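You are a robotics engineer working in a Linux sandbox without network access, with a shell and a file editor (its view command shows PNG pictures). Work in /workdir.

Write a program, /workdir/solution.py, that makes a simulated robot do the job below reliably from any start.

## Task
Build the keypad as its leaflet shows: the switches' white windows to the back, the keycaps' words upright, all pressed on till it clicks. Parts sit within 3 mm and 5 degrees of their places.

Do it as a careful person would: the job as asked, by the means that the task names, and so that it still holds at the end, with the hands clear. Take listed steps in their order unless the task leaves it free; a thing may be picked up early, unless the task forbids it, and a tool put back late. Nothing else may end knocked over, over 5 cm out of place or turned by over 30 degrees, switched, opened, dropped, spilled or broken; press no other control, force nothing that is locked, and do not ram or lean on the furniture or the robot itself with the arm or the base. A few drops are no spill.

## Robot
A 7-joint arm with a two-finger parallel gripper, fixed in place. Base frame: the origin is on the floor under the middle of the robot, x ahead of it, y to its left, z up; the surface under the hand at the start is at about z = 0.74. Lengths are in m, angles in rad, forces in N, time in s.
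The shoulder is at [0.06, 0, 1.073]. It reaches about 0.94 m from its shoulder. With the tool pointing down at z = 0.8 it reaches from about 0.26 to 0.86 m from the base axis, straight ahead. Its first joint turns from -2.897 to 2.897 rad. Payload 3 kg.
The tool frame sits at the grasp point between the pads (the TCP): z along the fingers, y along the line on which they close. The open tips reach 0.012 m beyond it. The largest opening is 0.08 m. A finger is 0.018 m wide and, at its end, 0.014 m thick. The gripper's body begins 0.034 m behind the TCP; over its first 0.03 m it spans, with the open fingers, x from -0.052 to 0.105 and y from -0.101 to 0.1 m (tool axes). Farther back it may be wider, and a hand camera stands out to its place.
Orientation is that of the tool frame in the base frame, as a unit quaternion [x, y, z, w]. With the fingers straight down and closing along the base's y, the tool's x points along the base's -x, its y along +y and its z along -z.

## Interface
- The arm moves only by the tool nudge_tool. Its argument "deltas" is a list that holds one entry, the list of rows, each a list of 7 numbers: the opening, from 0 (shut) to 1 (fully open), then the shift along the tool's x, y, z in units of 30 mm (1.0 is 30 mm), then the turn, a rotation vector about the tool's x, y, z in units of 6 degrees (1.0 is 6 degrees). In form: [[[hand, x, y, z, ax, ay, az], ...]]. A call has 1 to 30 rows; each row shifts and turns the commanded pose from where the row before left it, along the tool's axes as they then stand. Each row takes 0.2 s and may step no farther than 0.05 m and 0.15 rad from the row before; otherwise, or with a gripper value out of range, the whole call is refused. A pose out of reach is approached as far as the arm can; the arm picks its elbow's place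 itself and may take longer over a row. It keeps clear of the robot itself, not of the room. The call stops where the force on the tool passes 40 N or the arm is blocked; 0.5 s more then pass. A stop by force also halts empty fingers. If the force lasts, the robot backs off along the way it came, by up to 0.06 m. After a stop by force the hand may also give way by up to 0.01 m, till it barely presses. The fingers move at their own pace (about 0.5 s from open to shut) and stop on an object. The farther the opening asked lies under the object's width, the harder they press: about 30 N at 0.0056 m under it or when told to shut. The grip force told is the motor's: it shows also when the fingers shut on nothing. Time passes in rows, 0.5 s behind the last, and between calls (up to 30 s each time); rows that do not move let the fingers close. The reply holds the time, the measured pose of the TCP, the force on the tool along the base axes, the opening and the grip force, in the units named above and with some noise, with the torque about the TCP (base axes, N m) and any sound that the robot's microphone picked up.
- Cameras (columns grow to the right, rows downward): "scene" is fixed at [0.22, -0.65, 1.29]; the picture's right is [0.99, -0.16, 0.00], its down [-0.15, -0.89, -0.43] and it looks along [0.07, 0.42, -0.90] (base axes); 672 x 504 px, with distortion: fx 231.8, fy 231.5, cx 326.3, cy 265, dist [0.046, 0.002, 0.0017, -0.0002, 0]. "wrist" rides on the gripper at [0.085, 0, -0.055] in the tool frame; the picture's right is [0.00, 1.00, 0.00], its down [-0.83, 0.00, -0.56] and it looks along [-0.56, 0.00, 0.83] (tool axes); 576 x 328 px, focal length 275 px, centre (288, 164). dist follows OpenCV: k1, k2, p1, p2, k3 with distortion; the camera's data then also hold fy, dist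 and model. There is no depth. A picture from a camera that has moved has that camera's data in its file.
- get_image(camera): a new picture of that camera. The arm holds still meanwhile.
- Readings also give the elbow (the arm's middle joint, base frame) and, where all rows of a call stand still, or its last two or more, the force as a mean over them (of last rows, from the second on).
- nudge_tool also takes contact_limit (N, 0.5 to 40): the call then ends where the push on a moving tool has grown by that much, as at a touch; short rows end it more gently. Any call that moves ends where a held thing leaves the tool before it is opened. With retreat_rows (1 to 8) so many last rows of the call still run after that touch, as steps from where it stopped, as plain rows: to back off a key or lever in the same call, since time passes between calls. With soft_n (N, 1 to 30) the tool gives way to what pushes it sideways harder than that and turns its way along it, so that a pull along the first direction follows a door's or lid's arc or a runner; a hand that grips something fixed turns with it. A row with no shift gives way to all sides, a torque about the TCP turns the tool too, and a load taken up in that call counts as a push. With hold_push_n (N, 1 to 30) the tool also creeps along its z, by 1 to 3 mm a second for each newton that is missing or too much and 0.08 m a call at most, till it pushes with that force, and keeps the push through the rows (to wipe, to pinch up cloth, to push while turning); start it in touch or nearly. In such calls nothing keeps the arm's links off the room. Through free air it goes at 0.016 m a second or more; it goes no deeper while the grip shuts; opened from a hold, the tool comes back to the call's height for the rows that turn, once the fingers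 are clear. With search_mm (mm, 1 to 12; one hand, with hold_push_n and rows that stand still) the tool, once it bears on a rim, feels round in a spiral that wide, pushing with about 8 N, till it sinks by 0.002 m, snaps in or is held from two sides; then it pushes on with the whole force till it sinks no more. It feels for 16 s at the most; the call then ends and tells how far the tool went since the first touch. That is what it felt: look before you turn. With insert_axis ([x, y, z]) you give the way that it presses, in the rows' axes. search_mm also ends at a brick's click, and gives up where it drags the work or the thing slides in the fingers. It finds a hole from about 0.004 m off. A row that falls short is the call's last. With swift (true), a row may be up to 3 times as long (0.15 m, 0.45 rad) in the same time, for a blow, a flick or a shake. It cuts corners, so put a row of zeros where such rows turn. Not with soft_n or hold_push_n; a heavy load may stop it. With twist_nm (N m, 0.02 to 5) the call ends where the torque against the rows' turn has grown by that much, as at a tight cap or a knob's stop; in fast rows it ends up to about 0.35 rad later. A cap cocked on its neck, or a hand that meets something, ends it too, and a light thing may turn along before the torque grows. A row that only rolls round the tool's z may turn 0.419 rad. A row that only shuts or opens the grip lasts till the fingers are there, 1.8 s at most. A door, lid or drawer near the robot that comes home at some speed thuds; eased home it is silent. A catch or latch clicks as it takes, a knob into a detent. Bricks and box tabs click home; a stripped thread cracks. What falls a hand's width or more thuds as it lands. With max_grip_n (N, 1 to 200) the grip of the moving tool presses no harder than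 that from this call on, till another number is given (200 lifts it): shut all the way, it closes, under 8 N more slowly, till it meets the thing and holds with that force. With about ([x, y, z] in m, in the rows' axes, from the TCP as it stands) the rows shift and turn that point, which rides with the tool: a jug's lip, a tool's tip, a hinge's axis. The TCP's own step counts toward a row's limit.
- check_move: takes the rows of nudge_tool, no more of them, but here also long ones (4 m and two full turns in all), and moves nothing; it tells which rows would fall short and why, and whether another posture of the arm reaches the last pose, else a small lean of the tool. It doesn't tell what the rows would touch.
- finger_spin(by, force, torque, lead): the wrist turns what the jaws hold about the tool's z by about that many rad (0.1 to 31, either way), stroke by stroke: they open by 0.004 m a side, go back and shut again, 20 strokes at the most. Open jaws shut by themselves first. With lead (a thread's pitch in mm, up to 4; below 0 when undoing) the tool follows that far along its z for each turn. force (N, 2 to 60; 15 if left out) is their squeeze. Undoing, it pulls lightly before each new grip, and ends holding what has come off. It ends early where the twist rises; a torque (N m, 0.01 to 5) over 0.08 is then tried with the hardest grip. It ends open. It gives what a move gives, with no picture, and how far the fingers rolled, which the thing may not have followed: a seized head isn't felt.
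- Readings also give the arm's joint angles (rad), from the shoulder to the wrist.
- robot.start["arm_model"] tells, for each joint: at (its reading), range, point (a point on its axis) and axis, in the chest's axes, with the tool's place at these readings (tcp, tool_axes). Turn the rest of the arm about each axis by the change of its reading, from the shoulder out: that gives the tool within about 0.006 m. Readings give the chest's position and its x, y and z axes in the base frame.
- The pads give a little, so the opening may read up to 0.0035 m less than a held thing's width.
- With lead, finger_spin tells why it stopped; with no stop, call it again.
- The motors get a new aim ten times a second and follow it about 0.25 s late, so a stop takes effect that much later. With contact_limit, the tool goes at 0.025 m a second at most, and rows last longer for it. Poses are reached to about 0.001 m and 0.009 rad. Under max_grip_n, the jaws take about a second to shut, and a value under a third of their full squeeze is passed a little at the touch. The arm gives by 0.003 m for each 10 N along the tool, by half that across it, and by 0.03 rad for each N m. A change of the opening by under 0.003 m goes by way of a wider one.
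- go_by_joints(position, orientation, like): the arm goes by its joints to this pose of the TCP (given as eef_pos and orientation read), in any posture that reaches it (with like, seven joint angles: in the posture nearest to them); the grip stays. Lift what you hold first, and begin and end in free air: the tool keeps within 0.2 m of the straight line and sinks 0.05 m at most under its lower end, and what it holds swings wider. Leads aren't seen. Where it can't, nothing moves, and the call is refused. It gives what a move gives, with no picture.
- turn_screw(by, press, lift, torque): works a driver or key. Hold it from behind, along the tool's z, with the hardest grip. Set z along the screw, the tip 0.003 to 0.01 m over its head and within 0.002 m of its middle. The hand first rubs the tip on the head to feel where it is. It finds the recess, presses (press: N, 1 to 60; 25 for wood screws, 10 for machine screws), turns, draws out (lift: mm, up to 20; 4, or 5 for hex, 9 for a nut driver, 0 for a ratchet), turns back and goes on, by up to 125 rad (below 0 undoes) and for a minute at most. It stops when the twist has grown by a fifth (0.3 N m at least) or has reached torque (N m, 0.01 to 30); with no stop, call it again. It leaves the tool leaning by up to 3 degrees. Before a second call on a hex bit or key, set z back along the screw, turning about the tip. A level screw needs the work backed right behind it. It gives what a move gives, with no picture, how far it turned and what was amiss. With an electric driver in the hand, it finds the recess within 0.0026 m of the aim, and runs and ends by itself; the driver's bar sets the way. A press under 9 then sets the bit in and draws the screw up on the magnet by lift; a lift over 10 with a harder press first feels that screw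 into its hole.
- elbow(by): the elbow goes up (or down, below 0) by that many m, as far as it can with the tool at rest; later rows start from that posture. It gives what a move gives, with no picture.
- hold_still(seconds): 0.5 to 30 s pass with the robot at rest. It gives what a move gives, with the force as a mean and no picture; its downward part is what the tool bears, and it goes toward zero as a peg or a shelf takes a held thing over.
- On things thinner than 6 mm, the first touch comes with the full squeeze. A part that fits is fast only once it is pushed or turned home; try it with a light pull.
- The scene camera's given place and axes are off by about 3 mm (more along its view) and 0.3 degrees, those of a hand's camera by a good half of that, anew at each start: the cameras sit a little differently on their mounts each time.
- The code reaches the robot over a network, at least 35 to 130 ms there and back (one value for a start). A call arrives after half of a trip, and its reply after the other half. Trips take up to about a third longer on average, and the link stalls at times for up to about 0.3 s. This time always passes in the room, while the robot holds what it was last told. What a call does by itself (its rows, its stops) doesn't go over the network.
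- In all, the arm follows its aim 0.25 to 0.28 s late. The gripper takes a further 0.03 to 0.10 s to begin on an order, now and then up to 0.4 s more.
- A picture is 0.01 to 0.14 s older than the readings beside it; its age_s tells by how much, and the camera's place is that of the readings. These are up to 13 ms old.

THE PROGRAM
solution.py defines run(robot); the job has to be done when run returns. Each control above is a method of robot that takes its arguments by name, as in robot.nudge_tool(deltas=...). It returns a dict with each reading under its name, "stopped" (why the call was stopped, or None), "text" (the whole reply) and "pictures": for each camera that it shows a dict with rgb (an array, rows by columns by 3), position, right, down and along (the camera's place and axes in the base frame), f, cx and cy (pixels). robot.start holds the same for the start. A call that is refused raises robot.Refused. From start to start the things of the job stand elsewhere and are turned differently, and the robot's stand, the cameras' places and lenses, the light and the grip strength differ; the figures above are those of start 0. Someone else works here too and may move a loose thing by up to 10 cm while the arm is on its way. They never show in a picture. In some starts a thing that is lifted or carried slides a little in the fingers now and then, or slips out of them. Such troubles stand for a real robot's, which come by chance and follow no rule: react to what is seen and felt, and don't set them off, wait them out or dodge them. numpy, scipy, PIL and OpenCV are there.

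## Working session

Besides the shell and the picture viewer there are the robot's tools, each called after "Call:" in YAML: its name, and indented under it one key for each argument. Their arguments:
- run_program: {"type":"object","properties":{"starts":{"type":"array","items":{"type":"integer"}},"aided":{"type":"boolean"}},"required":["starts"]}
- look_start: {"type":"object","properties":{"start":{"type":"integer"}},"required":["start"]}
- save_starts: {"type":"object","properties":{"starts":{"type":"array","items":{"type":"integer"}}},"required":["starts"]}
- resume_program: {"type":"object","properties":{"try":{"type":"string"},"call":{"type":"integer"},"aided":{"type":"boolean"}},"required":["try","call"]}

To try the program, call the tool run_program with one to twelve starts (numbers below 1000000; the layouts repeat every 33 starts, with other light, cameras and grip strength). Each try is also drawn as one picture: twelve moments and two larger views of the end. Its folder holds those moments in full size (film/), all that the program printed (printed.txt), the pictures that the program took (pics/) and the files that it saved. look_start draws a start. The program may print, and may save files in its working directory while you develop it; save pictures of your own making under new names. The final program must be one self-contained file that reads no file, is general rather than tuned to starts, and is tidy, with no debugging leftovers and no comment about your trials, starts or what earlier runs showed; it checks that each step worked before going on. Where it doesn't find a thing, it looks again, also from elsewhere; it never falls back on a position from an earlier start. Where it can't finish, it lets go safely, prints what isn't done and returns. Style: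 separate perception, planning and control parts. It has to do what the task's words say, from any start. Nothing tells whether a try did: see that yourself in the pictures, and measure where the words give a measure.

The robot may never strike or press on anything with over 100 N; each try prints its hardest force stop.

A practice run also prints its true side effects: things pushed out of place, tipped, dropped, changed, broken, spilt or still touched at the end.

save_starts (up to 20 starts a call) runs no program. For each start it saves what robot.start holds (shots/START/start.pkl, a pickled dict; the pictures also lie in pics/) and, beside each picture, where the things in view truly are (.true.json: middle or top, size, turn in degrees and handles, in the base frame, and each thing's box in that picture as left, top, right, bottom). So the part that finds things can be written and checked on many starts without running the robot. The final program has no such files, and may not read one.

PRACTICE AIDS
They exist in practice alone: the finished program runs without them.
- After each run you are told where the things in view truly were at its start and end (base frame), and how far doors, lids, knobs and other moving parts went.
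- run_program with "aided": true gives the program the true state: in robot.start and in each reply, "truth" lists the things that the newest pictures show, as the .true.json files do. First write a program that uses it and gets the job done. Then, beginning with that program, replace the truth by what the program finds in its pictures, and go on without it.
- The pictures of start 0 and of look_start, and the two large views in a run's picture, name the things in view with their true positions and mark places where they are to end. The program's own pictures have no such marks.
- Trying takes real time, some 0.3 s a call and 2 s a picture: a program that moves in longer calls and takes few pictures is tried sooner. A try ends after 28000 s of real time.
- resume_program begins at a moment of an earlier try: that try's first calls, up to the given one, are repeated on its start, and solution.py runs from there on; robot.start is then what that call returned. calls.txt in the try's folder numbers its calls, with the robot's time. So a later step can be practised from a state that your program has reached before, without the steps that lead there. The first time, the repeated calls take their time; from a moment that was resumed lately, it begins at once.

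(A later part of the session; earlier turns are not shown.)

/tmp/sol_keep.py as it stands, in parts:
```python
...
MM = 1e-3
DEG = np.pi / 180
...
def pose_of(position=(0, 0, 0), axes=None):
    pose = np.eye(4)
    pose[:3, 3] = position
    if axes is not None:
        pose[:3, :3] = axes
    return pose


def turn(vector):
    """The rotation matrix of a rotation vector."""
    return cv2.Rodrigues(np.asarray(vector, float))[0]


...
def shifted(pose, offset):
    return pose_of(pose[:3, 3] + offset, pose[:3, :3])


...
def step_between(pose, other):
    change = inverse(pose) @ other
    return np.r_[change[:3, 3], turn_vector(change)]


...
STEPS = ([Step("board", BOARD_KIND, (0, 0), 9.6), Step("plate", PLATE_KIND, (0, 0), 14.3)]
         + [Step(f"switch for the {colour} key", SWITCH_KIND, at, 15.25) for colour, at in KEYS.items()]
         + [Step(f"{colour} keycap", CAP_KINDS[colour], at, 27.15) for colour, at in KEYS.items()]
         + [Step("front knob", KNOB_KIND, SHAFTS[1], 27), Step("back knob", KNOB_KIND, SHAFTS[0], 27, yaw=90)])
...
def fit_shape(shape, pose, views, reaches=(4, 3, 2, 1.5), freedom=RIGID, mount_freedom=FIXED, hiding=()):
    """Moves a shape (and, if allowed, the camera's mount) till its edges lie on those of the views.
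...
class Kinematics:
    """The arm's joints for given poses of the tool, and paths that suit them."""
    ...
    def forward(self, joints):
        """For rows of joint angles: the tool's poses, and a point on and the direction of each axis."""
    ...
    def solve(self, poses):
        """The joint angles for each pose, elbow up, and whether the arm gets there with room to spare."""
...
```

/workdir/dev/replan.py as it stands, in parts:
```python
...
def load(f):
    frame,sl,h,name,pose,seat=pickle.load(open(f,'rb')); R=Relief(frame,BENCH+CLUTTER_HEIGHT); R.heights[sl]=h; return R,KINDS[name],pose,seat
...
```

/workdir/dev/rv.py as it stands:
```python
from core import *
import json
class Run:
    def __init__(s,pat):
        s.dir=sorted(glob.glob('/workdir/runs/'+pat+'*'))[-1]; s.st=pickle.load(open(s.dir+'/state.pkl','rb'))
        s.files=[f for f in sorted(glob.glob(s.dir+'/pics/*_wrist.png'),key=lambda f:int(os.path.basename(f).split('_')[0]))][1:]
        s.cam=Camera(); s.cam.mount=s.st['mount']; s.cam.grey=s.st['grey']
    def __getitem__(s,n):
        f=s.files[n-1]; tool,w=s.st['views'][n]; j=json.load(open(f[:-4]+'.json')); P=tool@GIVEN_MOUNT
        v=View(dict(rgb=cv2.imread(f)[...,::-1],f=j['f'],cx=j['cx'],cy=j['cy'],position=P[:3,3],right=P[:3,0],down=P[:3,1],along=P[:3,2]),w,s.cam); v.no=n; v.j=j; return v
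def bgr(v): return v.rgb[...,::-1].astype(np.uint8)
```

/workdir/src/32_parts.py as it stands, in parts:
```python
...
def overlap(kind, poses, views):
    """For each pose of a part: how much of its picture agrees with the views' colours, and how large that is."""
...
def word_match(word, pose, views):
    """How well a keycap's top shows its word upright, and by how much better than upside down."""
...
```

View /workdir/runs/030_start69/film.png

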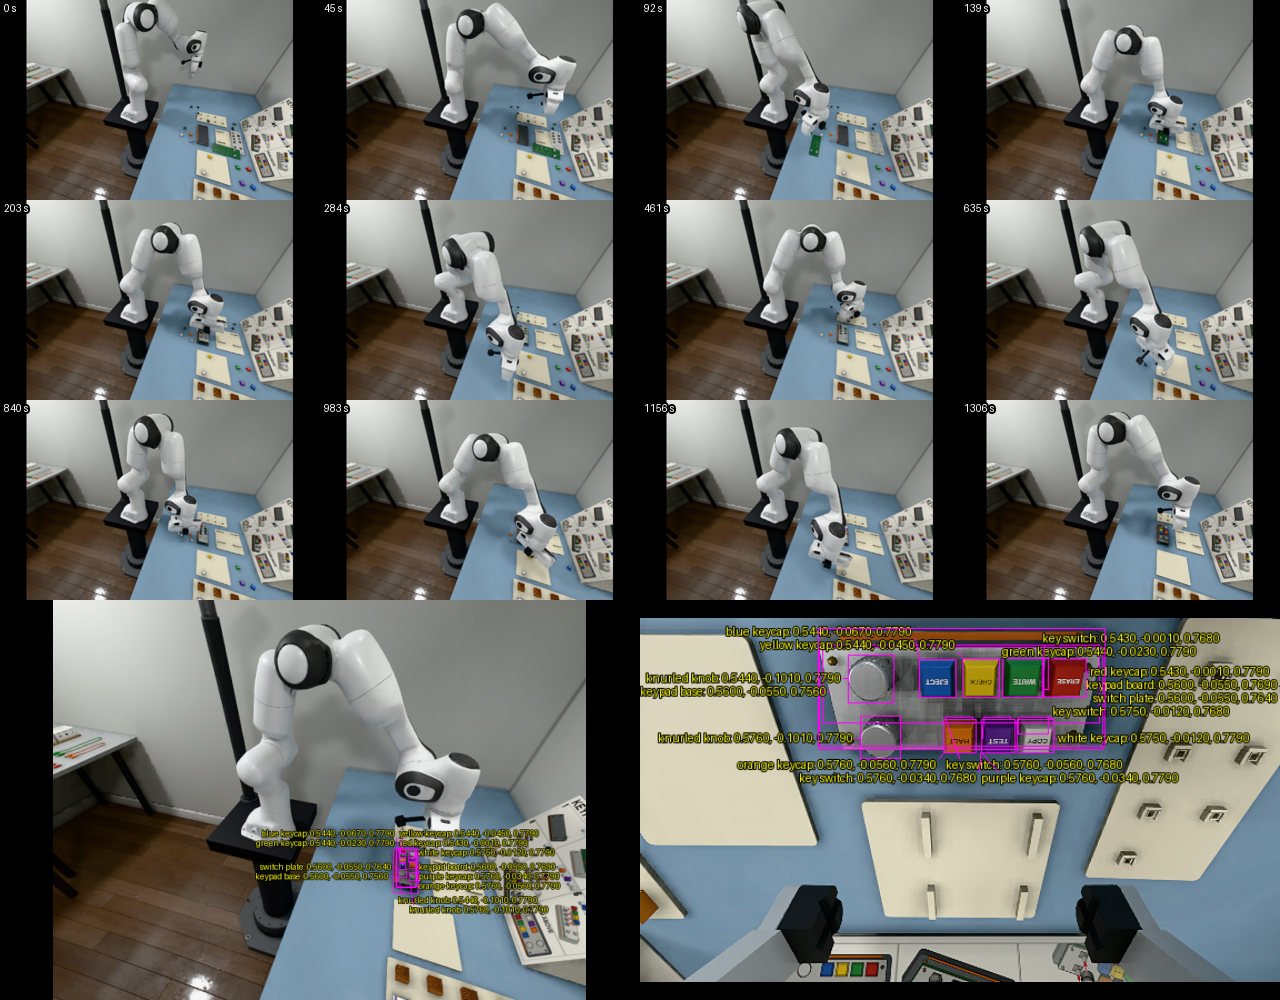

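```bash
cd /workdir; grep -E "STEP|MISHAP|FORCE|stopped|TEXT|SEARCH|PRESS|DRAG|NO GRASP|pop|seated|END" runs/030_start69/log.txt | cut -c1-170 | sed 's/stopped stopped in row/stop/; s/: the force on the tool changed by as much as was asked; the commanded pose now lies on the ro*//' | grep -v "fit shows"; awk '$3>3' runs/030_start67/joints.txt | cut -c1-130 | head -30
```

```text
[  27   50s p13] STEP board real 28
[  80  146s p21]   seated board True ov 0.90 kp [559.7 -54.8 752. ] yaw -90.2 tilt 0.0
[  94  172s p28] STEP plate real 115
[ 122  220s p33]   seated plate True ov 0.91 kp [559.4 -54.9 752. ] yaw -90.1 tilt 0.0
[ 136  245s p40] STEP switch for the red key real 166
[ 152  283s p43]    stop 7 [0.4694, -0.2958, 0.7601] [-0.6
[ 153  284s p43]    stop 1 [0.4695, -0.2957, 0.7601] [-0.4
[ 172  324s p47]    SEARCH [0.5433, -0.0082, 0.7802] [-0.7, -0.4, 1.1] the tool went since the first touch: [-0.0014, 0.0, -0.0042] | heard: snap | stopped in row 3: it s
[ 176  331s p48]   seated switch for the red key True ov 0.86 kp [559.6 -54.5 752. ] yaw -90.1 tilt 0.0
[ 176  331s p48] STEP switch for the white key real 217
[ 203  388s p53]   seated switch for the white key True ov 0.79 kp [559.6 -54.7 752. ] yaw -90.2 tilt 0.0
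[ 203  388s p53] STEP switch for the green key real 254
[ 226  434s p57]    SEARCH [0.5434, -0.0292, 0.7796] [-0.1, 0.3, 0.8] the tool went since the first touch: [-0.0014, -0.0017, -0.0044] | heard: snap | stopped in row 3: i
[ 230  442s p58]   seated switch for the green key True ov 0.89 kp [559.5 -54.5 752. ] yaw -90.1 tilt 0.0
[ 230  442s p58] STEP switch for the purple key real 287
[ 246  481s p61]    stop 6 [0.4683, -0.2913, 0.7615] [0.4,
[ 247  482s p61]    stop 2 [0.4685, -0.2911, 0.7616] [1.1,
[ 267  526s p65]    SEARCH [0.5753, -0.04, 0.7795] [0.3, -1.5, -0.5] the tool went since the first touch: [-0.0007, 0.0014, -0.0047] | heard: snap | stopped in row 3: it 
[ 271  533s p66]   seated switch for the purple key True ov 0.80 kp [559.5 -54.7 752. ] yaw -90.1 tilt 0.0
[ 271  533s p66] STEP switch for the yellow key real 347
[ 297  584s p71]   seated switch for the yellow key True ov 0.87 kp [559.7 -54.5 752. ] yaw -90.1 tilt 0.0
[ 297  584s p71] STEP switch for the orange key real 381
[ 313  624s p74]    stop 6 [0.4685, -0.2993, 0.7567] [-0.2
[ 314  625s p74]    stop 1 [0.4687, -0.2991, 0.7567] [-0.7
[ 336  669s p78]    SEARCH [0.5756, -0.063, 0.7793] [-0.1, -0.9, -0.5] the tool went since the first touch: [0.0002, 0.0014, -0.0046] | heard: snap | stopped in row 3: it
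[ 340  676s p79]   seated switch for the orange key True ov 0.81 kp [559.6 -54.6 752. ] yaw -90.2 tilt 0.0
[ 340  676s p79] STEP switch for the blue key real 444
[ 369  728s p84]   seated switch for the blue key True ov 0.83 kp [559.8 -54.8 752. ] yaw -90.1 tilt 0.0
[ 369  728s p84] STEP red keycap real 479
[ 385  766s p87]    stop 7 [0.4684, -0.2947, 0.7543] [-0.2
[ 386  767s p87]    stop 2 [0.4683, -0.2947, 0.7543] [-0.4
[ 412  820s p92]   seated red keycap True ov 0.93 kp [559.6 -54.8 752. ] yaw -90.1 tilt 0.0
[ 412  820s p92] STEP white keycap real 535
[ 434  866s p97]   seated white keycap True ov 0.51 kp [559.8 -55.  752. ] yaw -90.1 tilt 0.0
[ 434  866s p97] STEP green keycap real 565
[ 457  913s p102]   seated green keycap True ov 0.98 kp [559.6 -54.7 752. ] yaw -90.1 tilt 0.0
[ 457  913s p102] STEP purple keycap real 595
[ 483  963s p107]   seated purple keycap True ov 0.98 kp [559.7 -54.6 752. ] yaw -90.1 tilt 0.0
[ 483  963s p107] STEP yellow keycap real 626
[ 507 1011s p112]   seated yellow keycap True ov 0.98 kp [559.7 -54.9 752. ] yaw -90.1 tilt 0.0
[ 507 1011s p112] STEP orange keycap real 659
[ 531 1055s p117]   seated orange keycap True ov 0.91 kp [559.5 -54.8 752. ] yaw -90.1 tilt 0.0
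[ 531 1055s p117] STEP blue keycap real 692
[ 561 1131s p128]    stop 6 [0.469, -0.2962, 0.7566] [0.3,
[ 562 1132s p128]    stop 2 [0.4689, -0.2964, 0.7565] [-0.
[ 587 1183s p133]   seated blue keycap True ov 0.94 kp [559.5 -55.1 752. ] yaw -90.0 tilt 0.0
[ 587 1183s p133] STEP front knob real 779
[ 613 1228s p137]    stop 1: the force on the tool passed its limit at 40 N (the readings are from after the stop); the c [0.544, -0.1008, 0.7923] [-0.1
[ 616 1234s p138]   seated front knob True ov 0.88 kp [559.7 -55.  752. ] yaw -89.8 tilt 0.0
[ 616 1234s p138] STEP back knob real 819
[ 644 1296s p143]   seated back knob True ov 0.82 kp [559.9 -55.  752. ] yaw -90.0 tilt 0.0
[ 646 1301s p144]   seated red keycap True ov 0.87 kp [559.9 -55.  752. ] yaw -89.9 tilt 0.0
[ 646 1301s p144]   seated white keycap True ov 0.38 kp [559.9 -55.  752. ] yaw -89.9 tilt 0.0
[ 646 1301s p144]   seated green keycap True ov 0.99 kp [559.9 -55.  752. ] yaw -89.9 tilt 0.0
[ 646 1301s p144]   seated purple keycap True ov 0.98 kp [559.9 -55.  752. ] yaw -89.9 tilt 0.0
[ 646 1301s p144]   seated yellow keycap True ov 0.99 kp [559.9 -55.  752. ] yaw -89.9 tilt 0.0
[ 646 1301s p144]   seated orange keycap True ov 0.93 kp [559.9 -55.  752. ] yaw -89.9 tilt 0.0
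[ 646 1301s p144]   seated blue keycap True ov 0.92 kp [559.9 -55.  752. ] yaw -89.9 tilt 0.0
[ 646 1301s p144]   seated front knob True ov 0.88 kp [559.9 -55.  752. ] yaw -89.9 tilt 0.0
[ 646 1301s p144]   seated back knob True ov 0.82 kp [559.9 -55.  752. ] yaw -89.9 tilt 0.0
[ 647 1305s p144] END real 870
1 nudge_tool 24 5.3 [0.2703, -0.3639, 1.0195] [-1.58, -0.367, 0.524, 2.55, 0.227, 0.923, -0.175] [0.1024, 0.0437, 1.3922] 0.08 [0.
3 nudge_tool 11 8.7 [0.3034, -0.5204, 0.8367] [-1.503, 0.689, 0.471, 1.737, -0.433, 1.25, -0.045] [0.1129, -0.255, 1.2738] 0.08 [0
5 nudge_tool 18 13.0 [0.2985, -0.4923, 0.8469] [-1.408, 0.379, 0.278, 2.229, -0.199, 0.559, 1.374] [0.113, -0.184, 1.3378] 0.08 [-
7 nudge_tool 18 17.2 [0.2693, -0.4872, 0.8268] [-1.737, 0.443, 0.536, 2.269, -0.456, 0.531, -0.061] [0.0669, -0.2037, 1.3301] 0.08
9 nudge_tool 17 21.3 [0.2755, -0.5158, 0.8474] [-2.016, 0.578, 0.833, 2.149, -0.677, 0.702, -1.51] [0.024, -0.2249, 1.3046] 0.08 [
11 nudge_tool 9 23.7 [0.3037, -0.4871, 0.8373] [-1.637, 0.464, 0.602, 2.213, -1.143, 0.75, -0.939] [0.0931, -0.2047, 1.3248] 0.08 
13 nudge_tool 18 28.3 [0.0307, -0.4885, 0.9555] [-2.046, 0.089, 0.473, 2.258, -0.258, 1.007, -0.623] [0.0466, -0.1039, 1.3808] 0.0
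15 nudge_tool 13 31.5 [0.1787, -0.3402, 0.9548] [-1.834, -0.316, 0.653, 2.639, 0.093, 0.998, -0.501] [0.1212, 0.0222, 1.3946] 0.08
17 nudge_tool 17 35.6 [0.3351, -0.2142, 0.954] [-1.562, -0.431, 0.904, 2.646, 0.389, 1.084, -0.199] [0.1226, 0.0851, 1.381] 0.08 [
19 nudge_tool 11 38.4 [0.5018, -0.3817, 0.975] [-1.602, 0.354, 0.941, 2.037, -0.361, 0.925, 0.319] [0.1218, -0.1563, 1.3539] 0.08 
21 nudge_tool 12 41.5 [0.3604, -0.5225, 0.9747] [-1.852, 0.398, 0.867, 1.962, -0.375, 0.949, -0.012] [0.0732, -0.1825, 1.3423] 0.0
23 nudge_tool 11 44.3 [0.2126, -0.671, 0.9748] [-1.908, 0.637, 0.705, 1.571, -0.45, 1.101, -0.305] [0.0324, -0.2418, 1.2932] 0.08 
25 nudge_tool 11 49.1 [0.3631, -0.563, 0.8957] [-1.695, 0.609, 0.684, 1.843, -0.487, 0.867, 0.3] [0.0813, -0.2374, 1.2963] 0.08 [0
27 nudge_tool 18 53.5 [0.3928, -0.5661, 0.8959] [-1.398, 0.569, 0.4, 1.784, -0.278, 0.841, 1.775] [0.1321, -0.2254, 1.298] 0.08 [0
29 nudge_tool 8 59.3 [0.3656, -0.5849, 0.793] [-1.438, 0.777, 0.377, 1.745, -0.403, 0.696, 1.511] [0.1268, -0.2701, 1.2463] 0.0651
32 nudge_tool 8 62.6 [0.3642, -0.584, 0.7654] [-1.408, 0.829, 0.342, 1.724, -0.419, 0.667, 1.524] [0.1337, -0.2786, 1.2279] 0.0651
34 nudge_tool 5 65.3 [0.3645, -0.5832, 0.7906] [-1.417, 0.773, 0.356, 1.745, -0.394, 0.698, 1.511] [0.1301, -0.271, 1.2446] 0.0569
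35 nudge_tool 11 68.1 [0.1972, -0.4164, 0.8804] [-1.749, 0.045, 0.49, 2.602, -0.042, 0.504, 1.141] [0.084, -0.0934, 1.3876] 0.0569
37 nudge_tool 9 70.6 [0.2857, -0.5048, 0.7876] [-1.566, 0.56, 0.38, 2.171, -0.442, 0.485, 1.515] [0.0905, -0.2329, 1.2996] 0.0569 
38 nudge_tool 6 72.4 [0.2863, -0.5055, 0.7831] [-1.559, 0.572, 0.372, 2.164, -0.447, 0.478, 1.518] [0.0921, -0.2363, 1.2994] 0.056
54 nudge_tool 5 91.5 [0.2864, -0.5056, 0.7927] [-1.557, 0.546, 0.375, 2.173, -0.422, 0.49, 1.501] [0.0917, -0.2287, 1.3051] 0.0628
55 nudge_tool 17 95.5 [0.3071, -0.5258, 0.8311] [-1.843, 0.618, 0.709, 2.07, -0.642, 0.681, 0.086] [0.0519, -0.2392, 1.2961] 0.08 
57 nudge_tool 16 99.8 [0.0305, -0.4882, 0.954] [-2.327, 0.113, 0.759, 2.258, -0.311, 1.014, -0.579] [0.0377, -0.1078, 1.3802] 0.08
59 nudge_tool 13 103.0 [0.1797, -0.3403, 0.9551] [-2.063, -0.391, 0.89, 2.634, 0.216, 1.014, -0.595] [0.149, 0.0325, 1.3802] 0.08 
61 nudge_tool 17 107.1 [0.335, -0.214, 0.9547] [-1.723, -0.541, 1.059, 2.634, 0.517, 1.14, -0.305] [0.1476, 0.116, 1.3643] 0.08 [0
63 nudge_tool 11 110.0 [0.5028, -0.3819, 0.9733] [-2.756, -0.536, 1.943, 2.016, 0.6, 1.004, -0.321] [0.2617, -0.0016, 1.3279] 0.08
65 nudge_tool 12 112.1 [0.4206, -0.474, 0.9742] [-2.859, -1.115, 1.588, 1.918, 1.147, 1.403, -0.808] [0.3585, -0.0006, 1.2113] 0.0
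68 nudge_tool 4 115.0 [0.4182, -0.4751, 0.9743] [-2.861, -1.114, 1.59, 1.92, 1.143, 1.403, -0.812] [0.3553, -0.001, 1.212] 0.08 [0
69 nudge_tool 5 116.6 [0.4178, -0.4748, 0.9991] [-2.854, -1.087, 1.553, 1.901, 1.107, 1.433, -0.799] [0.3532, 0.0006, 1.2215] 0.08
70 nudge_tool 20 117.6 [0.4086, -0.4777, 0.9985] [-2.855, -1.045, 1.571, 1.918, 1.066, 1.393, -0.801] [0.3442, -0.0031, 1.2309] 0.
```

```bash
cd /workdir; awk '/STEP front knob/{f=1} f' runs/030_start69/log.txt | cut -c1-420 | grep -v "fit shows" | head -32; awk '$1>=606 && $1<=615' runs/030_start69/joints.txt | cut -d' ' -f1-7,18-; grep -E "creep|regard_held|picked" runs/030_start69/log.txt | sed -n 9,60p | cut -c1-200; cat > solution.py <<'EOF'
def run(robot):
    for by in (0.01,0.05,0.05):
        r=robot.elbow(by=by); print(r['clock'],r['eef_pos'],r['joint angles'],r['elbow'],r['stopped'], [l for l in r['text'].split('\n') if ':' not in l[:16]])
EOF
```

```text
[ 587 1183s p133] STEP front knob real 779
[ 591 1193s p135]   seen knob [134, 135] [ 491.9 -126.8  748.1] yaw -25.4 tilt 0.0 edge 0.66 ov 0.77  belief 2.06
[ 591 1193s p135]   grasp MOUNTS hold 0 r 0.450 twist -9 lean 0 pitch 0 askew 0 open 7.0 tip [0. 0.]
[ 593 1200s p136]   fit pick [136] score 0.78 moved [ 0.77  0.1  -0.65 -1.   -0.1  -0.07]
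[ 593 1200s p136]   fit pick [134, 135, 136] score 0.67 moved [ 0.02 -0.    0.06  0.    0.    0.59]
[ 600 1210s p136]   picked w 19.0 off [-0.45  0.   -0.33]
[ 602 1213s p137]   fit follow_keypad [137] score 0.65 moved [ 0.42  0.54  0.   -0.   -0.    0.11]
[ 602 1213s p137]   fit regard_held [137] score 0.55 moved [-0.41  0.02 -0.    0.    0.02 -0.  ]
[ 608 1222s p137]   creep -0.4,0.5,9.6(0,-0,-0.3) -0.2,0.4,8.3(-0,0,-0.0) -0.4,0.4,7.4(0,-0,-0.3) -0.2,0.4,6.3(0,-0,-0.3)
[ 612 1227s p137]    HEARD snap [0.5444, -0.1007, 0.7915]
[ 612 1227s p137]   creep -0.2,0.3,4.8(0,-0,-0.0) -0.4,0.4,2.8(0,-0,-0.0) -0.3,0.3,1.8(0,-0,-0.4) -0.4,0.3,0.5(-0,-0,-0.8)
[ 612 1227s p137]   let go [ 544.4 -100.7  791.5] yaw 90.3 tilt 179.8 F [-0.27  0.36 -0.81]
[ 613 1228s p137]    stopped stopped in row 1: the force on the tool passed its limit at 40 N (the readings are from after the stop); the c [0.544, -0.1008, 0.7923] [-0.1, 0.0, -0.3]
[ 616 1234s p138]   fit follow_keypad [138] score 0.61 moved [-0.45 -0.35  0.   -0.    0.    0.1 ]
[ 616 1234s p138]   seated front knob True ov 0.88 kp [559.7 -55.  752. ] yaw -89.8 tilt 0.0
[ 616 1234s p138] STEP back knob real 819
[ 620 1244s p140]   seen knob [139, 140] [ 564.1 -312.1  753.9] yaw 0.5 tilt 0.0 edge 0.72 ov 0.82  belief 2.34
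[ 620 1244s p140]   grasp MOUNTS hold 2 r 0.593 twist -88 lean 0 pitch 0 askew 0 open 7.0 tip [0. 0.]
[ 622 1253s p141]   fit pick [141] score 0.75 moved [ 0.24 -0.26  0.13 -0.27 -0.73  0.49]
[ 622 1253s p141]   fit pick [139, 140, 141] score 0.70 moved [ 0.02 -0.07  0.16 -0.    0.    1.61]
[ 626 1259s p141]   picked w 19.3 off [0.72 0.   0.27]
[ 629 1270s p142]   fit follow_keypad [142] score 0.64 moved [ 0.27  0.2   0.   -0.    0.    0.08]
[ 629 1270s p142]   fit regard_held [142] score 0.77 moved [-0.44 -0.3  -0.   -0.01 -0.04  0.  ]
[ 634 1280s p142]   creep -0.0,-0.9,8.5(-0,1,1.1) 0.1,-0.6,7.4(-0,1,0.5) 0.3,-0.8,6.4(-0,1,-0.3)
[ 639 1286s p142]    HEARD snap [0.5765, -0.1012, 0.7919]
[ 639 1286s p142]   creep -0.1,-0.5,5.3(-0,0,0.0) 0.1,-0.2,4.2(-0,-0,-0.5) -0.0,-0.2,2.2(0,-0,-0.3) 0.1,-0.2,1.2(-0,0,-0.2) -0.0,-0.4,0.3(-0,0,-0.0)
[ 639 1286s p142]   let go [ 576.5 -101.2  791.9] yaw 0.3 tilt 179.8 F [0.17 0.31 0.  ]
[ 644 1296s p143]   fit follow_keypad [143] score 0.61 moved [-0.34 -0.03  0.   -0.    0.   -0.21]
[ 644 1296s p143]   seated back knob True ov 0.82 kp [559.9 -55.  752. ] yaw -90.0 tilt 0.0
[ 646 1301s p144]   fit follow_keypad [144] score 0.60 moved [ 0.04  0.05  0.   -0.    0.    0.01]
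[ 646 1301s p144]   seated red keycap True ov 0.87 kp [559.9 -55.  752. ] yaw -89.9 tilt 0.0
[ 646 1301s p144]   seated white keycap True ov 0.38 kp [559.9 -55.  752. ] yaw -89.9 tilt 0.0
606 nudge_tool 3 1219.7 [0.5445, -0.1009, 0.7993] 0.019 [1.1, -0.3, 0.3]
607 nudge_tool 3 1220.9 [0.5445, -0.1007, 0.7984] 0.019 [-0.5, 0.1, -0.2]
608 nudge_tool 3 1222.1 [0.5445, -0.1009, 0.7973] 0.019 [0.1, 0.6, -1.2]
609 nudge_tool 3 1223.4 [0.5444, -0.1009, 0.7958] 0.019 [0.1, -0.1, -0.8]
610 nudge_tool 3 1224.6 [0.5445, -0.1007, 0.7938] 0.019 [-0.8, 0.7, -0.2]
611 nudge_tool 3 1225.8 [0.5444, -0.1008, 0.7928] 0.019 [-0.1, 0.8, -0.9]
612 nudge_tool 3 1227.1 [0.5444, -0.1007, 0.7915] 0.019 [0.1, -0.1, -0.9]
613 nudge_tool 1 1228.0 [0.544, -0.1008, 0.7923] 0.0249 [-0.1, 0.0, -0.3]
614 nudge_tool 5 1229.6 [0.5437, -0.101, 0.8171] 0.0247 [0.9, -0.8, 0.3]
615 nudge_tool 17 1234.1 [0.5912, -0.0558, 0.8321] 0.0797 [1.2, 0.4, -0.2]
[ 118  213s p32]   creep 0.2,-0.1,6.5(-1,2,0.5) 0.2,0.2,4.8(0,1,1.0) -0.2,0.1,3.3(0,1,-0.3) -0.1,0.3,2.1(0,0,0.4) -0.2,0.2,0.6(0,-0,-0.7)
[ 150  276s p43]   picked w 14.8 off [0.23 0.   0.5 ]
[ 165  310s p46]   picked w 14.6 off [0.25 0.   0.23]
[ 167  314s p47]   fit regard_held [47] score 0.69 moved [ 0.25  0.23 -0.   -0.01  0.01  0.01]
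[ 171  321s p47]   creep -0.3,0.8,5.0(0,-0,2.0) -0.3,0.9,4.8(0,-0,5.1)
[ 187  358s p51]   picked w 14.6 off [0.49 0.   0.5 ]
[ 190  368s p52]   fit regard_held [52] score 0.68 moved [ 0.43  0.2  -0.   -0.    0.01  0.01]
[ 195  376s p52]   creep -0.2,-0.3,4.5(-0,0,0.0) -0.5,0.3,3.4(-3,-0,0.8) -0.4,0.0,2.2(-1,-0,0.1)
[ 199  381s p52]   creep -0.4,0.0,1.6(-0,-0,0.7) -0.4,0.0,1.3(0,-0,2.1) -0.4,0.0,1.3(0,-0,2.6) -0.8,-0.2,0.6(-0,-1,3.6)
[ 216  416s p56]   picked w 14.4 off [-0.2   0.    0.52]
[ 218  420s p57]   fit regard_held [57] score 0.57 moved [ 1.6   0.23  0.   -0.01 -0.    0.01]
[ 225  430s p57]   creep -2.7,0.4,4.6(0,0,0.6) -2.7,0.5,4.4(0,-0,2.4) -2.7,0.5,4.4(-0,-0,2.5) -2.7,0.6,4.3(0,-1,4.9)
[ 243  471s p61]   picked w 14.6 off [-0.22  0.    1.32]
[ 260  512s p64]   picked w 15.1 off [-0.35  0.   -0.32]
[ 262  516s p65]   fit regard_held [65] score 0.55 moved [ 1.31  0.21 -0.    0.   -0.01  0.  ]
[ 266  522s p65]   creep 0.6,0.4,5.5(0,-0,1.3) 0.6,0.6,5.2(0,-1,4.9)
[ 282  559s p69]   picked w 14.4 off [-0.49  0.   -0.22]
[ 284  564s p70]   fit regard_held [70] score 0.67 moved [ 0.42  0.24 -0.   -0.    0.    0.  ]
[ 290  573s p70]   creep -0.5,0.0,5.4(-0,-0,0.1) -0.8,0.2,5.0(-1,-0,1.2) -1.1,0.1,4.6(-1,-0,1.7) -1.2,-0.1,2.4(-0,-2,0.6)
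[ 293  577s p70]   creep -1.3,-0.3,2.4(-0,-1,0.1) -1.3,-0.4,2.1(-0,-1,1.8) -1.2,-0.5,1.0(1,-4,4.3)
[ 310  613s p74]   picked w 14.9 off [ 0.56  0.   -0.42]
[ 328  654s p77]   picked w 14.3 off [ 0.47  0.   -0.07]
[ 330  658s p78]   fit regard_held [78] score 0.68 moved [ 1.29  0.19  0.   -0.01  0.    0.01]
[ 335  666s p78]   creep 0.7,0.4,5.6(0,-0,-0.2) 1.0,-0.6,4.9(0,-0,0.4) 0.6,-0.3,4.8(0,-1,5.1)
[ 352  699s p82]   picked w 14.7 off [-0.53  0.   -0.25]
[ 355  707s p83]   fit regard_held [83] score 0.66 moved [-0.28  0.18  0.   -0.    0.01  0.01]
[ 362  717s p83]   creep 0.5,0.3,5.2(-0,0,0.2) 0.5,0.3,4.7(-0,0,0.6) 0.2,0.2,4.3(-0,-0,0.6) 0.3,-0.0,3.2(-1,-0,0.1) 0.1,0.2,2.0(0,-2,0.1)
[ 365  721s p83]   creep 0.1,-0.0,2.0(-0,-1,0.3) 0.1,0.1,1.4(-1,-1,2.3) 0.1,-0.4,0.7(-1,-2,3.7)
[ 382  756s p87]   picked w 17.2 off [ 0.28  0.   -0.15]
[ 400  799s p90]   picked w 17.5 off [ 0.13  0.   -0.35]
[ 402  803s p91]   fit regard_held [91] score 0.69 moved [ 0.3   0.09 -0.   -0.    0.01  0.  ]
[ 408  813s p91]   creep -0.6,0.3,3.0(-0,-0,0.0) -0.5,0.2,2.0(0,-1,0.1) -0.1,-0.1,1.1(-2,-1,1.1) -0.6,-0.3,0.2(-1,-1,1.5)
[ 422  846s p95]   picked w 17.4 off [ 0.04  0.   -0.14]
[ 424  849s p96]   fit regard_held [96] score 0.81 moved [ 0.23  0.2  -0.    0.    0.03 -0.01]
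[ 430  859s p96]   creep 0.3,0.0,2.9(-1,0,-0.0) 0.1,-0.3,2.1(-1,0,0.7) -0.1,-0.1,1.5(-2,-1,0.5) -0.2,-0.1,1.1(-1,-0,1.8)
[ 446  893s p100]   picked w 17.6 off [-0.24  0.   -0.4 ]
[ 448  897s p101]   fit regard_held [101] score 0.49 moved [-0.27  0.25 -0.   -0.01 -0.01  0.01]
[ 453  905s p101]   creep -0.5,0.7,2.5(0,-0,-0.2) -0.4,-0.2,1.7(0,-0,-0.2) -0.2,0.3,0.2(0,-1,-1.2)
[ 470  942s p105]   picked w 17.1 off [ 0.07  0.   -0.06]
[ 472  945s p106]   fit regard_held [106] score 0.73 moved [-0.47  0.08 -0.   -0.    0.01  0.  ]
[ 479  956s p106]   creep 0.2,-0.8,3.2(-0,1,-0.0) 0.5,-1.3,2.3(-1,2,0.4) 0.3,-0.8,1.8(-1,1,1.4) 0.3,-0.5,1.2(-1,1,1.0) -0.2,-0.3,0.1(-1,3,0.6)
[ 494  990s p110]   picked w 17.7 off [ 0.11  0.   -0.12]
[ 496  993s p111]   fit regard_held [111] score 0.78 moved [ 0.41  0.2  -0.    0.01  0.02 -0.01]
[ 503 1004s p111]   creep -0.6,-0.7,3.0(-0,0,-0.3) -0.2,0.3,2.3(-1,-1,1.1) -0.4,0.1,1.9(-1,-1,2.0) -0.7,-0.3,1.3(-1,-1,1.9) -0.9,-0.6,0.1(-1,-1,1.3)
[ 519 1035s p115]   picked w 17.5 off [-0.24  0.    0.18]
[ 521 1038s p116]   fit regard_held [116] score 0.53 moved [-0.93 -0.11  0.   -0.   -0.   -0.  ]
[ 527 1048s p116]   creep -0.3,0.3,3.5(-0,-0,0.0) -0.2,0.2,2.3(-0,-0,-0.1) -0.3,0.3,1.2(-0,0,-0.0) 0.0,0.1,-0.1(0,0,-0.8)
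[ 559 1125s p128]   picked w 17.2 off [0.11 0.   0.09]
[ 575 1164s p131]   picked w 17.4 off [-0.39  0.    0.11]
[ 577 1167s p132]   fit regard_held [132] score 0.74 moved [ 0.18  0.21 -0.    0.01  0.02 -0.01]
[ 583 1176s p132]   creep 0.6,0.2,3.1(-1,-1,0.2) 0.5,0.2,2.1(-1,0,0.9) 0.0,-0.3,1.3(-2,-1,1.2) -0.5,-0.3,0.5(-1,-1,1.4)
[ 600 1210s p136]   picked w 19.0 off [-0.45  0.   -0.33]
```

Call:
resume_program:
  try: "runs/030_start67"
  call: 9

```text
start 67: the program ran to its end; ended at 24 s after 3 calls; force stops 0; side effects: none; picture: runs/031_start67/film.png
truly, at the start (base frame, m): keypad board middle [0.365, -0.584, 0.764], turned -135.0 degrees; switch plate middle [0.428, -0.646, 0.754], turned -135.0 degrees; key switch middle [0.151, -0.459, 0.749], turned -43.0 degrees; red keycap middle [0.083, -0.682, 0.751], turned 36.0 degrees; key switch middle [0.213, -0.586, 0.749], turned 56.0 degrees; green keycap middle [0.302, -0.357, 0.745], turned 96.0 degrees; key switch middle [0.529, -0.501, 0.755], turned 160.0 degrees; yellow keycap middle [0.014, -0.585, 0.745], turned -165.0 degrees; key switch middle [0.195, -0.404, 0.749], turned 105.0 degrees; blue keycap middle [0.326, -0.764, 0.745], turned 178.0 degrees; key switch middle [0.227, -0.365, 0.749], turned 52.0 degrees; white keycap middle [0.286, -0.74, 0.745], turned 122.0 degrees; key switch middle [0.387, -0.201, 0.749], turned -57.0 degrees; purple keycap middle [0.266, -0.393, 0.745], turned -42.0 degrees; key switch middle [0.546, -0.536, 0.749], turned -89.0 degrees; orange keycap middle [0.148, -0.662, 0.751], turned 148.0 degrees
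truly, at the end (base frame, m): keypad board middle [0.365, -0.584, 0.764], turned -135.0 degrees; switch plate middle [0.428, -0.646, 0.754], turned -135.0 degrees; key switch middle [0.151, -0.459, 0.749], turned -43.0 degrees; red keycap middle [0.083, -0.682, 0.751], turned 36.0 degrees; key switch middle [0.213, -0.586, 0.749], turned 56.0 degrees; green keycap middle [0.302, -0.357, 0.745], turned 96.0 degrees; key switch middle [0.529, -0.501, 0.755], turned 160.0 degrees; yellow keycap middle [0.014, -0.585, 0.745], turned -165.0 degrees; key switch middle [0.195, -0.404, 0.749], turned 105.0 degrees; blue keycap middle [0.326, -0.764, 0.745], turned 178.0 degrees; key switch middle [0.227, -0.365, 0.749], turned 52.0 degrees; white keycap middle [0.286, -0.74, 0.745], turned 122.0 degrees; key switch middle [0.387, -0.201, 0.749], turned -57.0 degrees; purple keycap middle [0.266, -0.393, 0.745], turned -42.0 degrees; key switch middle [0.546, -0.536, 0.749], turned -89.0 degrees; orange keycap middle [0.148, -0.662, 0.751], turned 148.0 degrees
22.2 [0.2756, -0.5155, 0.8475] [-1.944, 0.538, 0.759, 2.157, -0.606, 0.67, -1.55] [0.0342, -0.2178, 1.314] None []
23.5 [0.2756, -0.5157, 0.8478] [-1.607, 0.426, 0.421, 2.18, -0.311, 0.592, -1.747] [0.0874, -0.2003, 1.3291] None ['out of reach, approached as far as the arm can: row 1']
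24.3 [0.2757, -0.5156, 0.8476] [-1.607, 0.426, 0.422, 2.18, -0.312, 0.593, -1.745] [0.0874, -0.2003, 1.3291] None ['out of reach, approached as far as the arm can: row 1']
```

```bash
cd /workdir; awk '$1>=213 && $1<=227' runs/030_start69/joints.txt; python - <<'EOF'
import re,numpy as np
rows=[l for l in open('/workdir/runs/030_start69/joints.txt')]
q=[eval(re.findall(r'\[[^\]]*\]',l)[1]) for l in rows if int(l.split()[2])>7]
print(' '.join('%.1f/%.1f'%(a[1],a[2]) for a in q))
EOF
```

```text
213 nudge_tool 2 411.8 [0.5282, 0.2379, 0.7613] [0.23, 0.548, 0.201, 2.262, -0.302, 0.356, 0.56] [0.2857, 0.0693, 1.3024] 0.0225 [0.1, 0.6, -0.7]
214 nudge_tool 2 412.8 [0.5282, 0.2379, 0.7613] [0.23, 0.548, 0.201, 2.262, -0.302, 0.356, 0.56] [0.2857, 0.0693, 1.3024] 0.0225 [-0.6, 0.3, 0.0]
215 nudge_tool 1 414.0 [0.5275, 0.2375, 0.7616] [0.23, 0.546, 0.201, 2.264, -0.302, 0.356, 0.562] [0.2834, 0.0702, 1.3017] 0.0144 [-0.2, -0.2, 0.2]
216 nudge_tool 5 415.7 [0.5271, 0.2366, 0.7864] [0.206, 0.48, 0.23, 2.286, -0.274, 0.4, 0.539] [0.2688, 0.0634, 1.3169] 0.0144 [0.2, 0.0, 0.0]
217 nudge_tool 18 419.9 [0.5438, -0.0745, 0.8223] [-0.023, 0.309, -0.119, 2.428, 0.094, 0.408, 1.356] [0.2364, -0.0143, 1.3498] 0.0144 [-0.3, 0.6, 0.2]
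219 nudge_tool 6 422.2 [0.5438, -0.0333, 0.7894] [0.04, 0.391, -0.093, 2.428, 0.101, 0.323, 1.426] [0.2545, -0.0015, 1.332] 0.0144 [-0.1, 0.0, 0.0]
220 nudge_tool 2 423.2 [0.5435, -0.0297, 0.7909] [0.051, 0.386, -0.094, 2.429, 0.101, 0.326, 1.442] [0.2574, -0.0008, 1.3335] 0.0144 [-1.1, 0.0, 0.3]
221 nudge_tool 6 425.1 [0.5436, -0.0279, 0.7858] [0.04, 0.4, -0.08, 2.426, 0.117, 0.319, 1.429] [0.2585, 0.0021, 1.3324] 0.0144 [-0.3, -0.3, 0.5]
222 nudge_tool 3 426.3 [0.5445, -0.0273, 0.7845] [0.04, 0.405, -0.08, 2.421, 0.117, 0.319, 1.429] [0.2591, 0.0011, 1.3298] 0.0144 [-0.2, -0.4, 1.3]
223 nudge_tool 3 427.5 [0.5446, -0.0273, 0.7843] [0.038, 0.407, -0.079, 2.421, 0.119, 0.318, 1.429] [0.2591, 0.0011, 1.3298] 0.0144 [0.0, 0.2, 1.9]
224 nudge_tool 3 428.8 [0.5446, -0.0273, 0.7843] [0.038, 0.407, -0.079, 2.421, 0.119, 0.318, 1.428] [0.2591, 0.0011, 1.3298] 0.0144 [-0.2, -0.3, 1.8]
225 nudge_tool 3 430.0 [0.5447, -0.0273, 0.7842] [0.037, 0.407, -0.077, 2.421, 0.12, 0.318, 1.428] [0.2586, 0.0017, 1.3305] 0.0144 [-1.1, 0.0, 4.6]
226 nudge_tool 3 434.4 [0.5434, -0.0292, 0.7796] [0.049, 0.417, -0.089, 2.426, 0.112, 0.297, 1.431] [0.266, 0.0011, 1.3272] 0.0144 [-0.1, 0.3, 0.8]
227 nudge_tool 1 435.9 [0.5431, -0.0293, 0.7795] [0.049, 0.417, -0.089, 2.428, 0.112, 0.295, 1.431] [0.266, 0.0011, 1.3272] 0.0206 [0.5, 0.6, -0.3]
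-0.3/-0.2 -0.3/-0.4 0.6/-0.4 0.3/-0.7 0.3/-0.4 0.3/-0.1 0.3/-0.4 -0.3/-0.7 -0.4/-0.4 -0.2/-0.1 0.3/-0.2 0.2/-0.4 0.3/-0.5 0.5/-0.4 0.6/-0.7 0.8/0.0 0.9/0.0 0.4/-0.4 -0.2/-0.5 -0.1/-0.2 0.3/-0.2 0.4/-0.1 -0.1/-0.2 0.4/-0.1 0.4/0.1 -0.2/-0.1 -0.4/0.2 -0.2/0.5 0.3/0.4 0.2/0.2 0.3/0.2 0.4/0.2 0.6/0.2 0.7/-0.1 0.9/-0.1 -0.1/-0.2 0.4/-0.1 0.4/0.2 -0.2/-0.0 -0.4/0.3 -0.2/0.5 0.3/0.5 0.2/0.4 0.3/0.2 0.4/0.3 1.0/0.2 0.9/0.5 0.9/0.2 0.9/0.2 0.5/0.2 0.5/0.1 0.4/0.4 0.4/-0.1 0.5/-0.1 0.3/-0.0 0.4/0.3 0.1/-0.0 0.1/0.5 0.3/0.6 0.4/0.4 0.3/0.1 0.4/-0.1 0.4/0.2 0.5/0.3 0.5/0.6 0.5/0.2 0.5/0.2 0.3/-0.1 0.4/0.2 0.6/0.2 0.5/0.5 0.5/-0.1 0.6/-0.1 0.4/0.4 0.5/-0.1 0.4/0.2 0.4/-0.2 0.5/-0.2 0.4/-0.2 0.4/0.1 0.4/0.3 0.3/0.6 0.4/0.3 0.5/0.2 0.3/-0.2 0.4/0.1 1.1/0.1 1.0/0.4 0.9/0.3 1.0/0.3 0.4/-0.1 0.5/-0.1 0.4/0.2 0.4/-0.2 0.5/-0.2 0.4/-0.2 0.4/0.1 0.4/0.2 0.4/0.5 0.5/0.4 0.3/-0.2 0.4/0.1 1.1/-0.2 1.1/0.0 1.0/0.1 1.1/0.1 0.6/0.5 0.4/-0.0 0.4/0.3 0.5/-0.2 0.5/-0.2 0.3/-0.2 0.4/0.1 0.2/0.1 0.1/0.3 0.3/-0.0 0.4/-0.0 0.4/-0.1 0.4/0.2 1.0/0.1 0.9/-0.2 0.9/0.2 1.0/0.2 0.4/0.6 0.4/0.3 1.3/0.1 1.0/0.4 1.0/-0.1 1.1/-0.1 0.4/-0.1 0.4/0.2 0.6/0.1 0.5/0.4 0.6/-0.3 0.6/-0.2 0.3/-0.1 0.4/0.2 0.2/0.4 0.4/0.4 0.5/0.3 0.4/0.5 0.4/0.1 1.2/-0.2 -0.2/-0.2 -0.4/0.1 -0.2/0.4 0.3/0.3 0.2/0.2 0.3/0.0 0.4/0.1 1.1/-0.2 1.1/0.0 1.0/0.4 1.1/0.4 0.5/-0.2 0.5/-0.1 0.4/0.2 0.5/-0.2 0.5/-0.2 0.3/-0.2 0.4/0.1 0.3/-0.0 0.2/0.3 0.3/-0.0 0.4/-0.0 0.3/-0.2 0.4/0.1 0.6/-0.1 0.5/0.2 0.6/-0.3 0.7/-0.3 0.4/0.3 0.4/0.7 0.4/0.1
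```

```bash
cd /workdir; cat src/*.py > solution.py; cat >> solution.py <<'EOF'

def run(robot):
    import pickle
    K=Kinematics(pickle.load(open('/workdir/shots/1/start.pkl','rb')))
    r=robot.hold_still(seconds=0.5)
    P=lambda r: pose_of(r["eef_pos"], Rotation.from_quat(r["orientation"]).as_matrix())
    p=P(r); q=K.solve(p)[0][0]; print(r['clock'],r['joint angles'],np.round(q,2))
    line=K.forward(np.linspace(r['joint angles'],q,9))[0]; print(np.round((line[:,:3,3]-p[:3,3])*1e3,1).tolist())
    r=robot.go_by_joints(position=r['eef_pos'],orientation=r['orientation'],like=q.tolist()); print(r['text']); print(np.round(step_between(p,P(r))*1e3,1))
    for k in range(2):
        r=robot.nudge_tool(deltas=[[[1,0,0,0,0,0,0]]]); print(r['clock'],r['joint angles'],np.round(step_between(p,P(r))*1e3,1))
    for k in range(4):
        r=robot.nudge_tool(deltas=[[[1,(-1)**k,0,0,0,0,0]]*2+[[1,0,0,0,0,0,0]]*2]); print(r['clock'],r['joint angles'],np.round(step_between(p,P(r))*1e3,1))
EOF
```

```text
(no output)
```

Call:
resume_program:
  try: "runs/030_start67"
  call: 9

```text
start 67: the program ran to its end; ended at 31 s after 8 calls; force stops 0; side effects: none; picture: runs/032_start67/film.png
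truly, at the start (base frame, m): keypad board middle [0.365, -0.584, 0.764], turned -135.0 degrees; switch plate middle [0.428, -0.646, 0.754], turned -135.0 degrees; key switch middle [0.151, -0.459, 0.749], turned -43.0 degrees; red keycap middle [0.083, -0.682, 0.751], turned 36.0 degrees; key switch middle [0.213, -0.586, 0.749], turned 56.0 degrees; green keycap middle [0.302, -0.357, 0.745], turned 96.0 degrees; key switch middle [0.529, -0.501, 0.755], turned 160.0 degrees; yellow keycap middle [0.014, -0.585, 0.745], turned -165.0 degrees; key switch middle [0.195, -0.404, 0.749], turned 105.0 degrees; blue keycap middle [0.326, -0.764, 0.745], turned 178.0 degrees; key switch middle [0.227, -0.365, 0.749], turned 52.0 degrees; white keycap middle [0.286, -0.74, 0.745], turned 122.0 degrees; key switch middle [0.387, -0.201, 0.749], turned -57.0 degrees; purple keycap middle [0.266, -0.393, 0.745], turned -42.0 degrees; key switch middle [0.546, -0.536, 0.749], turned -89.0 degrees; orange keycap middle [0.148, -0.662, 0.751], turned 148.0 degrees
truly, at the end (base frame, m): keypad board middle [0.365, -0.584, 0.764], turned -135.0 degrees; switch plate middle [0.428, -0.646, 0.754], turned -135.0 degrees; key switch middle [0.151, -0.459, 0.749], turned -43.0 degrees; red keycap middle [0.083, -0.682, 0.751], turned 36.0 degrees; key switch middle [0.213, -0.586, 0.749], turned 56.0 degrees; green keycap middle [0.302, -0.357, 0.745], turned 96.0 degrees; key switch middle [0.529, -0.501, 0.755], turned 160.0 degrees; yellow keycap middle [0.014, -0.585, 0.745], turned -165.0 degrees; key switch middle [0.195, -0.404, 0.749], turned 105.0 degrees; blue keycap middle [0.326, -0.764, 0.745], turned 178.0 degrees; key switch middle [0.227, -0.365, 0.749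], turned 52.0 degrees; white keycap middle [0.286, -0.74, 0.745], turned 122.0 degrees; key switch middle [0.387, -0.201, 0.749], turned -57.0 degrees; purple keycap middle [0.266, -0.393, 0.745], turned -42.0 degrees; key switch middle [0.546, -0.536, 0.749], turned -89.0 degrees; orange keycap middle [0.148, -0.662, 0.751], turned 148.0 degrees
22.3 [-2.007, 0.572, 0.824, 2.15, -0.672, 0.696, -1.508] [-1.17  0.39 -0.    2.19 -0.    0.57 -1.96]
[[0.2, -0.4, 0.2], [1.0, 7.1, -12.3], [0.8, 12.2, -21.1], [-0.1, 14.9, -26.0], [-1.0, 15.3, -27.4], [-1.7, 13.7, -25.2], [-1.8, 10.3, -19.8], [-1.3, 5.6, -11.3], [-0.0, -0.0, -0.0]]
clock: 24.4
eef_pos: [0.2751, -0.5159, 0.8478]
orientation: [-0.385, 0.923, 0.001, 0.001]
force: [-0.6, -0.2, 0.4]
ft_torque: [-0.03, 0.03, 0.0]
width: 0.08
grip_force: 0.0
joint angles: [-1.171, 0.386, -0.003, 2.189, 0.003, 0.567, -1.969]
elbow: [0.1321, -0.1806, 1.3329]
chest position: [-0.0001, -0.0001, 1.0731]
chest axes: [[1.0, 0.0, 0.0], [0.0, 1.0, 0.0], [0.0, 0.0, 1.0]]
[ 0.6  0.1 -0.2  1.5 -3.7 -2.6]
25.2 [-1.171, 0.387, -0.003, 2.189, 0.002, 0.567, -1.967] [ 0.2  0.4  0.1  0.8 -1.8 -2.6]
26.0 [-1.173, 0.387, -0.003, 2.189, 0.002, 0.567, -1.967] [ 0.2  0.4  0.1  0.8 -1.8 -2.6]
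27.3 [-1.248, 0.442, -0.023, 2.094, 0.016, 0.607, -2.072] [60.   0.9  0.3  0.8 -1.8 -2.6]
28.7 [-1.168, 0.387, -0.005, 2.189, 0.003, 0.567, -1.967] [-0.4 -0.1  0.1  0.8 -1.8 -2.6]
30.0 [-1.244, 0.443, -0.024, 2.089, 0.017, 0.611, -2.072] [59.8 -0.3 -0.3  0.8 -1.8 -2.6]
31.4 [-1.166, 0.387, -0.009, 2.189, 0.005, 0.567, -1.969] [-0.3 -0.   0.4  0.8 -1.8 -2.6]
```

```bash
cd /workdir; cat > dev/t4.py <<'EOF'
from rv import *
import re
for pat in sys.argv[1:]:
    R=Run(pat); log=open(R.dir+'/log.txt').read(); seen={}
    for m in re.finditer(r'p(\d+)\]   seated (.*) (True|False) ov \S+ kp \[ *(\S+) +(\S+) +(\S+) *\] yaw (\S+)',log):
        seen.setdefault(m[2],(int(m[1]),pose_of(np.array([float(m[k]) for k in (4,5,6)])*MM,turn(Z*float(m[7])*DEG))))
    prev=None
    for i,st in enumerate(STEPS):
        if st.name not in seen: break
        n,kp=seen[st.name]; out=[]
        for v,dz in ((R[n],0),(R[n],-2.5),(prev,0)):
            if v is None: continue
            seat=shifted(kp@st.seat,dz*MM*Z)
            others=[(o.kind.shape,kp@o.seat) for o in STEPS[:i+1] if o is not st and o.kind.small and np.linalg.norm(o.seat-st.seat)<.04 and o.seat[2,3]>=st.seat[2,3]]
            f=fit_shape(st.kind.shape,seat,[v],(4,3,2,1.5),np.array([2e-4,2e-4,1,.02,.02,.02]),hiding=others); o=overlap(st.kind,seat[None],[v]); d=step_between(seat,f.pose)
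            out.append('s %.2f ov %5.2f dz %5.1f tilt %3.0f'%(f.score,o[0][0]/o[1][0],d[2]*1e3,np.linalg.norm(d[3:5])/DEG)+(' w %.2f %.2f'%word_match(st.kind.word,f.pose,[v]) if st.kind.word and not out else ''))
        print('%-12s'%st.name.replace('switch for the','sw')[:12],' | '.join(out)); prev=R[n]
EOF
cd dev; python t4.py 030_start69
```

```text
board        s 0.76 ov  0.90 dz   0.1 tilt   0 | s 0.76 ov  0.89 dz   2.6 tilt   0
plate        s 0.91 ov  0.91 dz   0.5 tilt   0 | s 0.91 ov  0.87 dz   3.0 tilt   0 | s 0.24 ov -0.65 dz   2.7 tilt   2
sw red key   s 0.77 ov  0.86 dz   0.1 tilt   1 | s 0.77 ov  0.53 dz   2.6 tilt   1 | s 0.29 ov -0.17 dz   3.1 tilt   2
sw white key s 0.81 ov  0.79 dz   0.5 tilt   3 | s 0.81 ov  0.45 dz   3.0 tilt   3 | s 0.22 ov  0.04 dz   0.1 tilt   2
sw green key s 0.89 ov  0.89 dz   0.6 tilt   1 | s 0.89 ov  0.68 dz   3.1 tilt   1 | s 0.44 ov -0.14 dz   3.7 tilt   2
sw purple ke s 0.80 ov  0.80 dz   0.9 tilt   2 | s 0.80 ov  0.52 dz   3.4 tilt   2 | s 0.29 ov  0.04 dz  -1.0 tilt   1
sw yellow ke s 0.89 ov  0.89 dz   0.6 tilt   1 | s 0.89 ov  0.72 dz   3.1 tilt   1 | s 0.42 ov -0.05 dz  -5.4 tilt   1
sw orange ke s 0.87 ov  0.82 dz   0.6 tilt   1 | s 0.87 ov  0.54 dz   3.1 tilt   1 | s 0.32 ov  0.01 dz  -0.2 tilt   1
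sw blue key  s 0.92 ov  0.85 dz   0.9 tilt   1 | s 0.92 ov  0.70 dz   3.4 tilt   1 | s 0.38 ov -0.02 dz  -5.0 tilt   1
red keycap   s 0.71 ov  0.93 dz   0.5 tilt   2 w 0.84 0.23 | s 0.71 ov  0.82 dz   3.0 tilt   2 | s 0.26 ov -1.00 dz  -1.0 tilt   5
white keycap s 0.72 ov  0.51 dz   0.5 tilt   1 w 0.86 0.49 | s 0.72 ov  0.40 dz   3.0 tilt   1 | s 0.23 ov -0.43 dz  -0.7 tilt   1
green keycap s 0.60 ov  0.99 dz   1.5 tilt   1 w 0.88 0.33 | s 0.60 ov  0.92 dz   4.0 tilt   1 | s 0.47 ov -0.94 dz   0.7 tilt   5
purple keyca s 0.64 ov  0.98 dz   0.2 tilt   1 w 0.85 0.23 | s 0.64 ov  0.84 dz   2.7 tilt   1 | s 0.26 ov -1.00 dz   2.9 tilt   2
yellow keyca s 0.80 ov  0.98 dz   0.8 tilt   1 w 0.81 0.55 | s 0.80 ov  0.95 dz   3.3 tilt   1 | s 0.33 ov -1.00 dz  -4.7 tilt  11
orange keyca s 0.66 ov  0.91 dz   0.6 tilt   3 w 0.83 0.51 | s 0.66 ov  0.80 dz   3.1 tilt   3 | s 0.35 ov -1.00 dz  -5.1 tilt   7
blue keycap  s 0.75 ov  0.94 dz   0.5 tilt   0 w 0.83 0.24 | s 0.74 ov  0.91 dz   3.0 tilt   0 | s 0.42 ov -1.00 dz   0.2 tilt   5
front knob   s 0.73 ov  0.88 dz   0.3 tilt   1 | s 0.74 ov  0.86 dz   2.6 tilt   1 | s 0.12 ov  0.77 dz   1.8 tilt   5
back knob    s 0.69 ov  0.82 dz  -0.4 tilt   1 | s 0.68 ov  0.80 dz   2.6 tilt   1 | s 0.16 ov  0.09 dz  -0.1 tilt   2
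```

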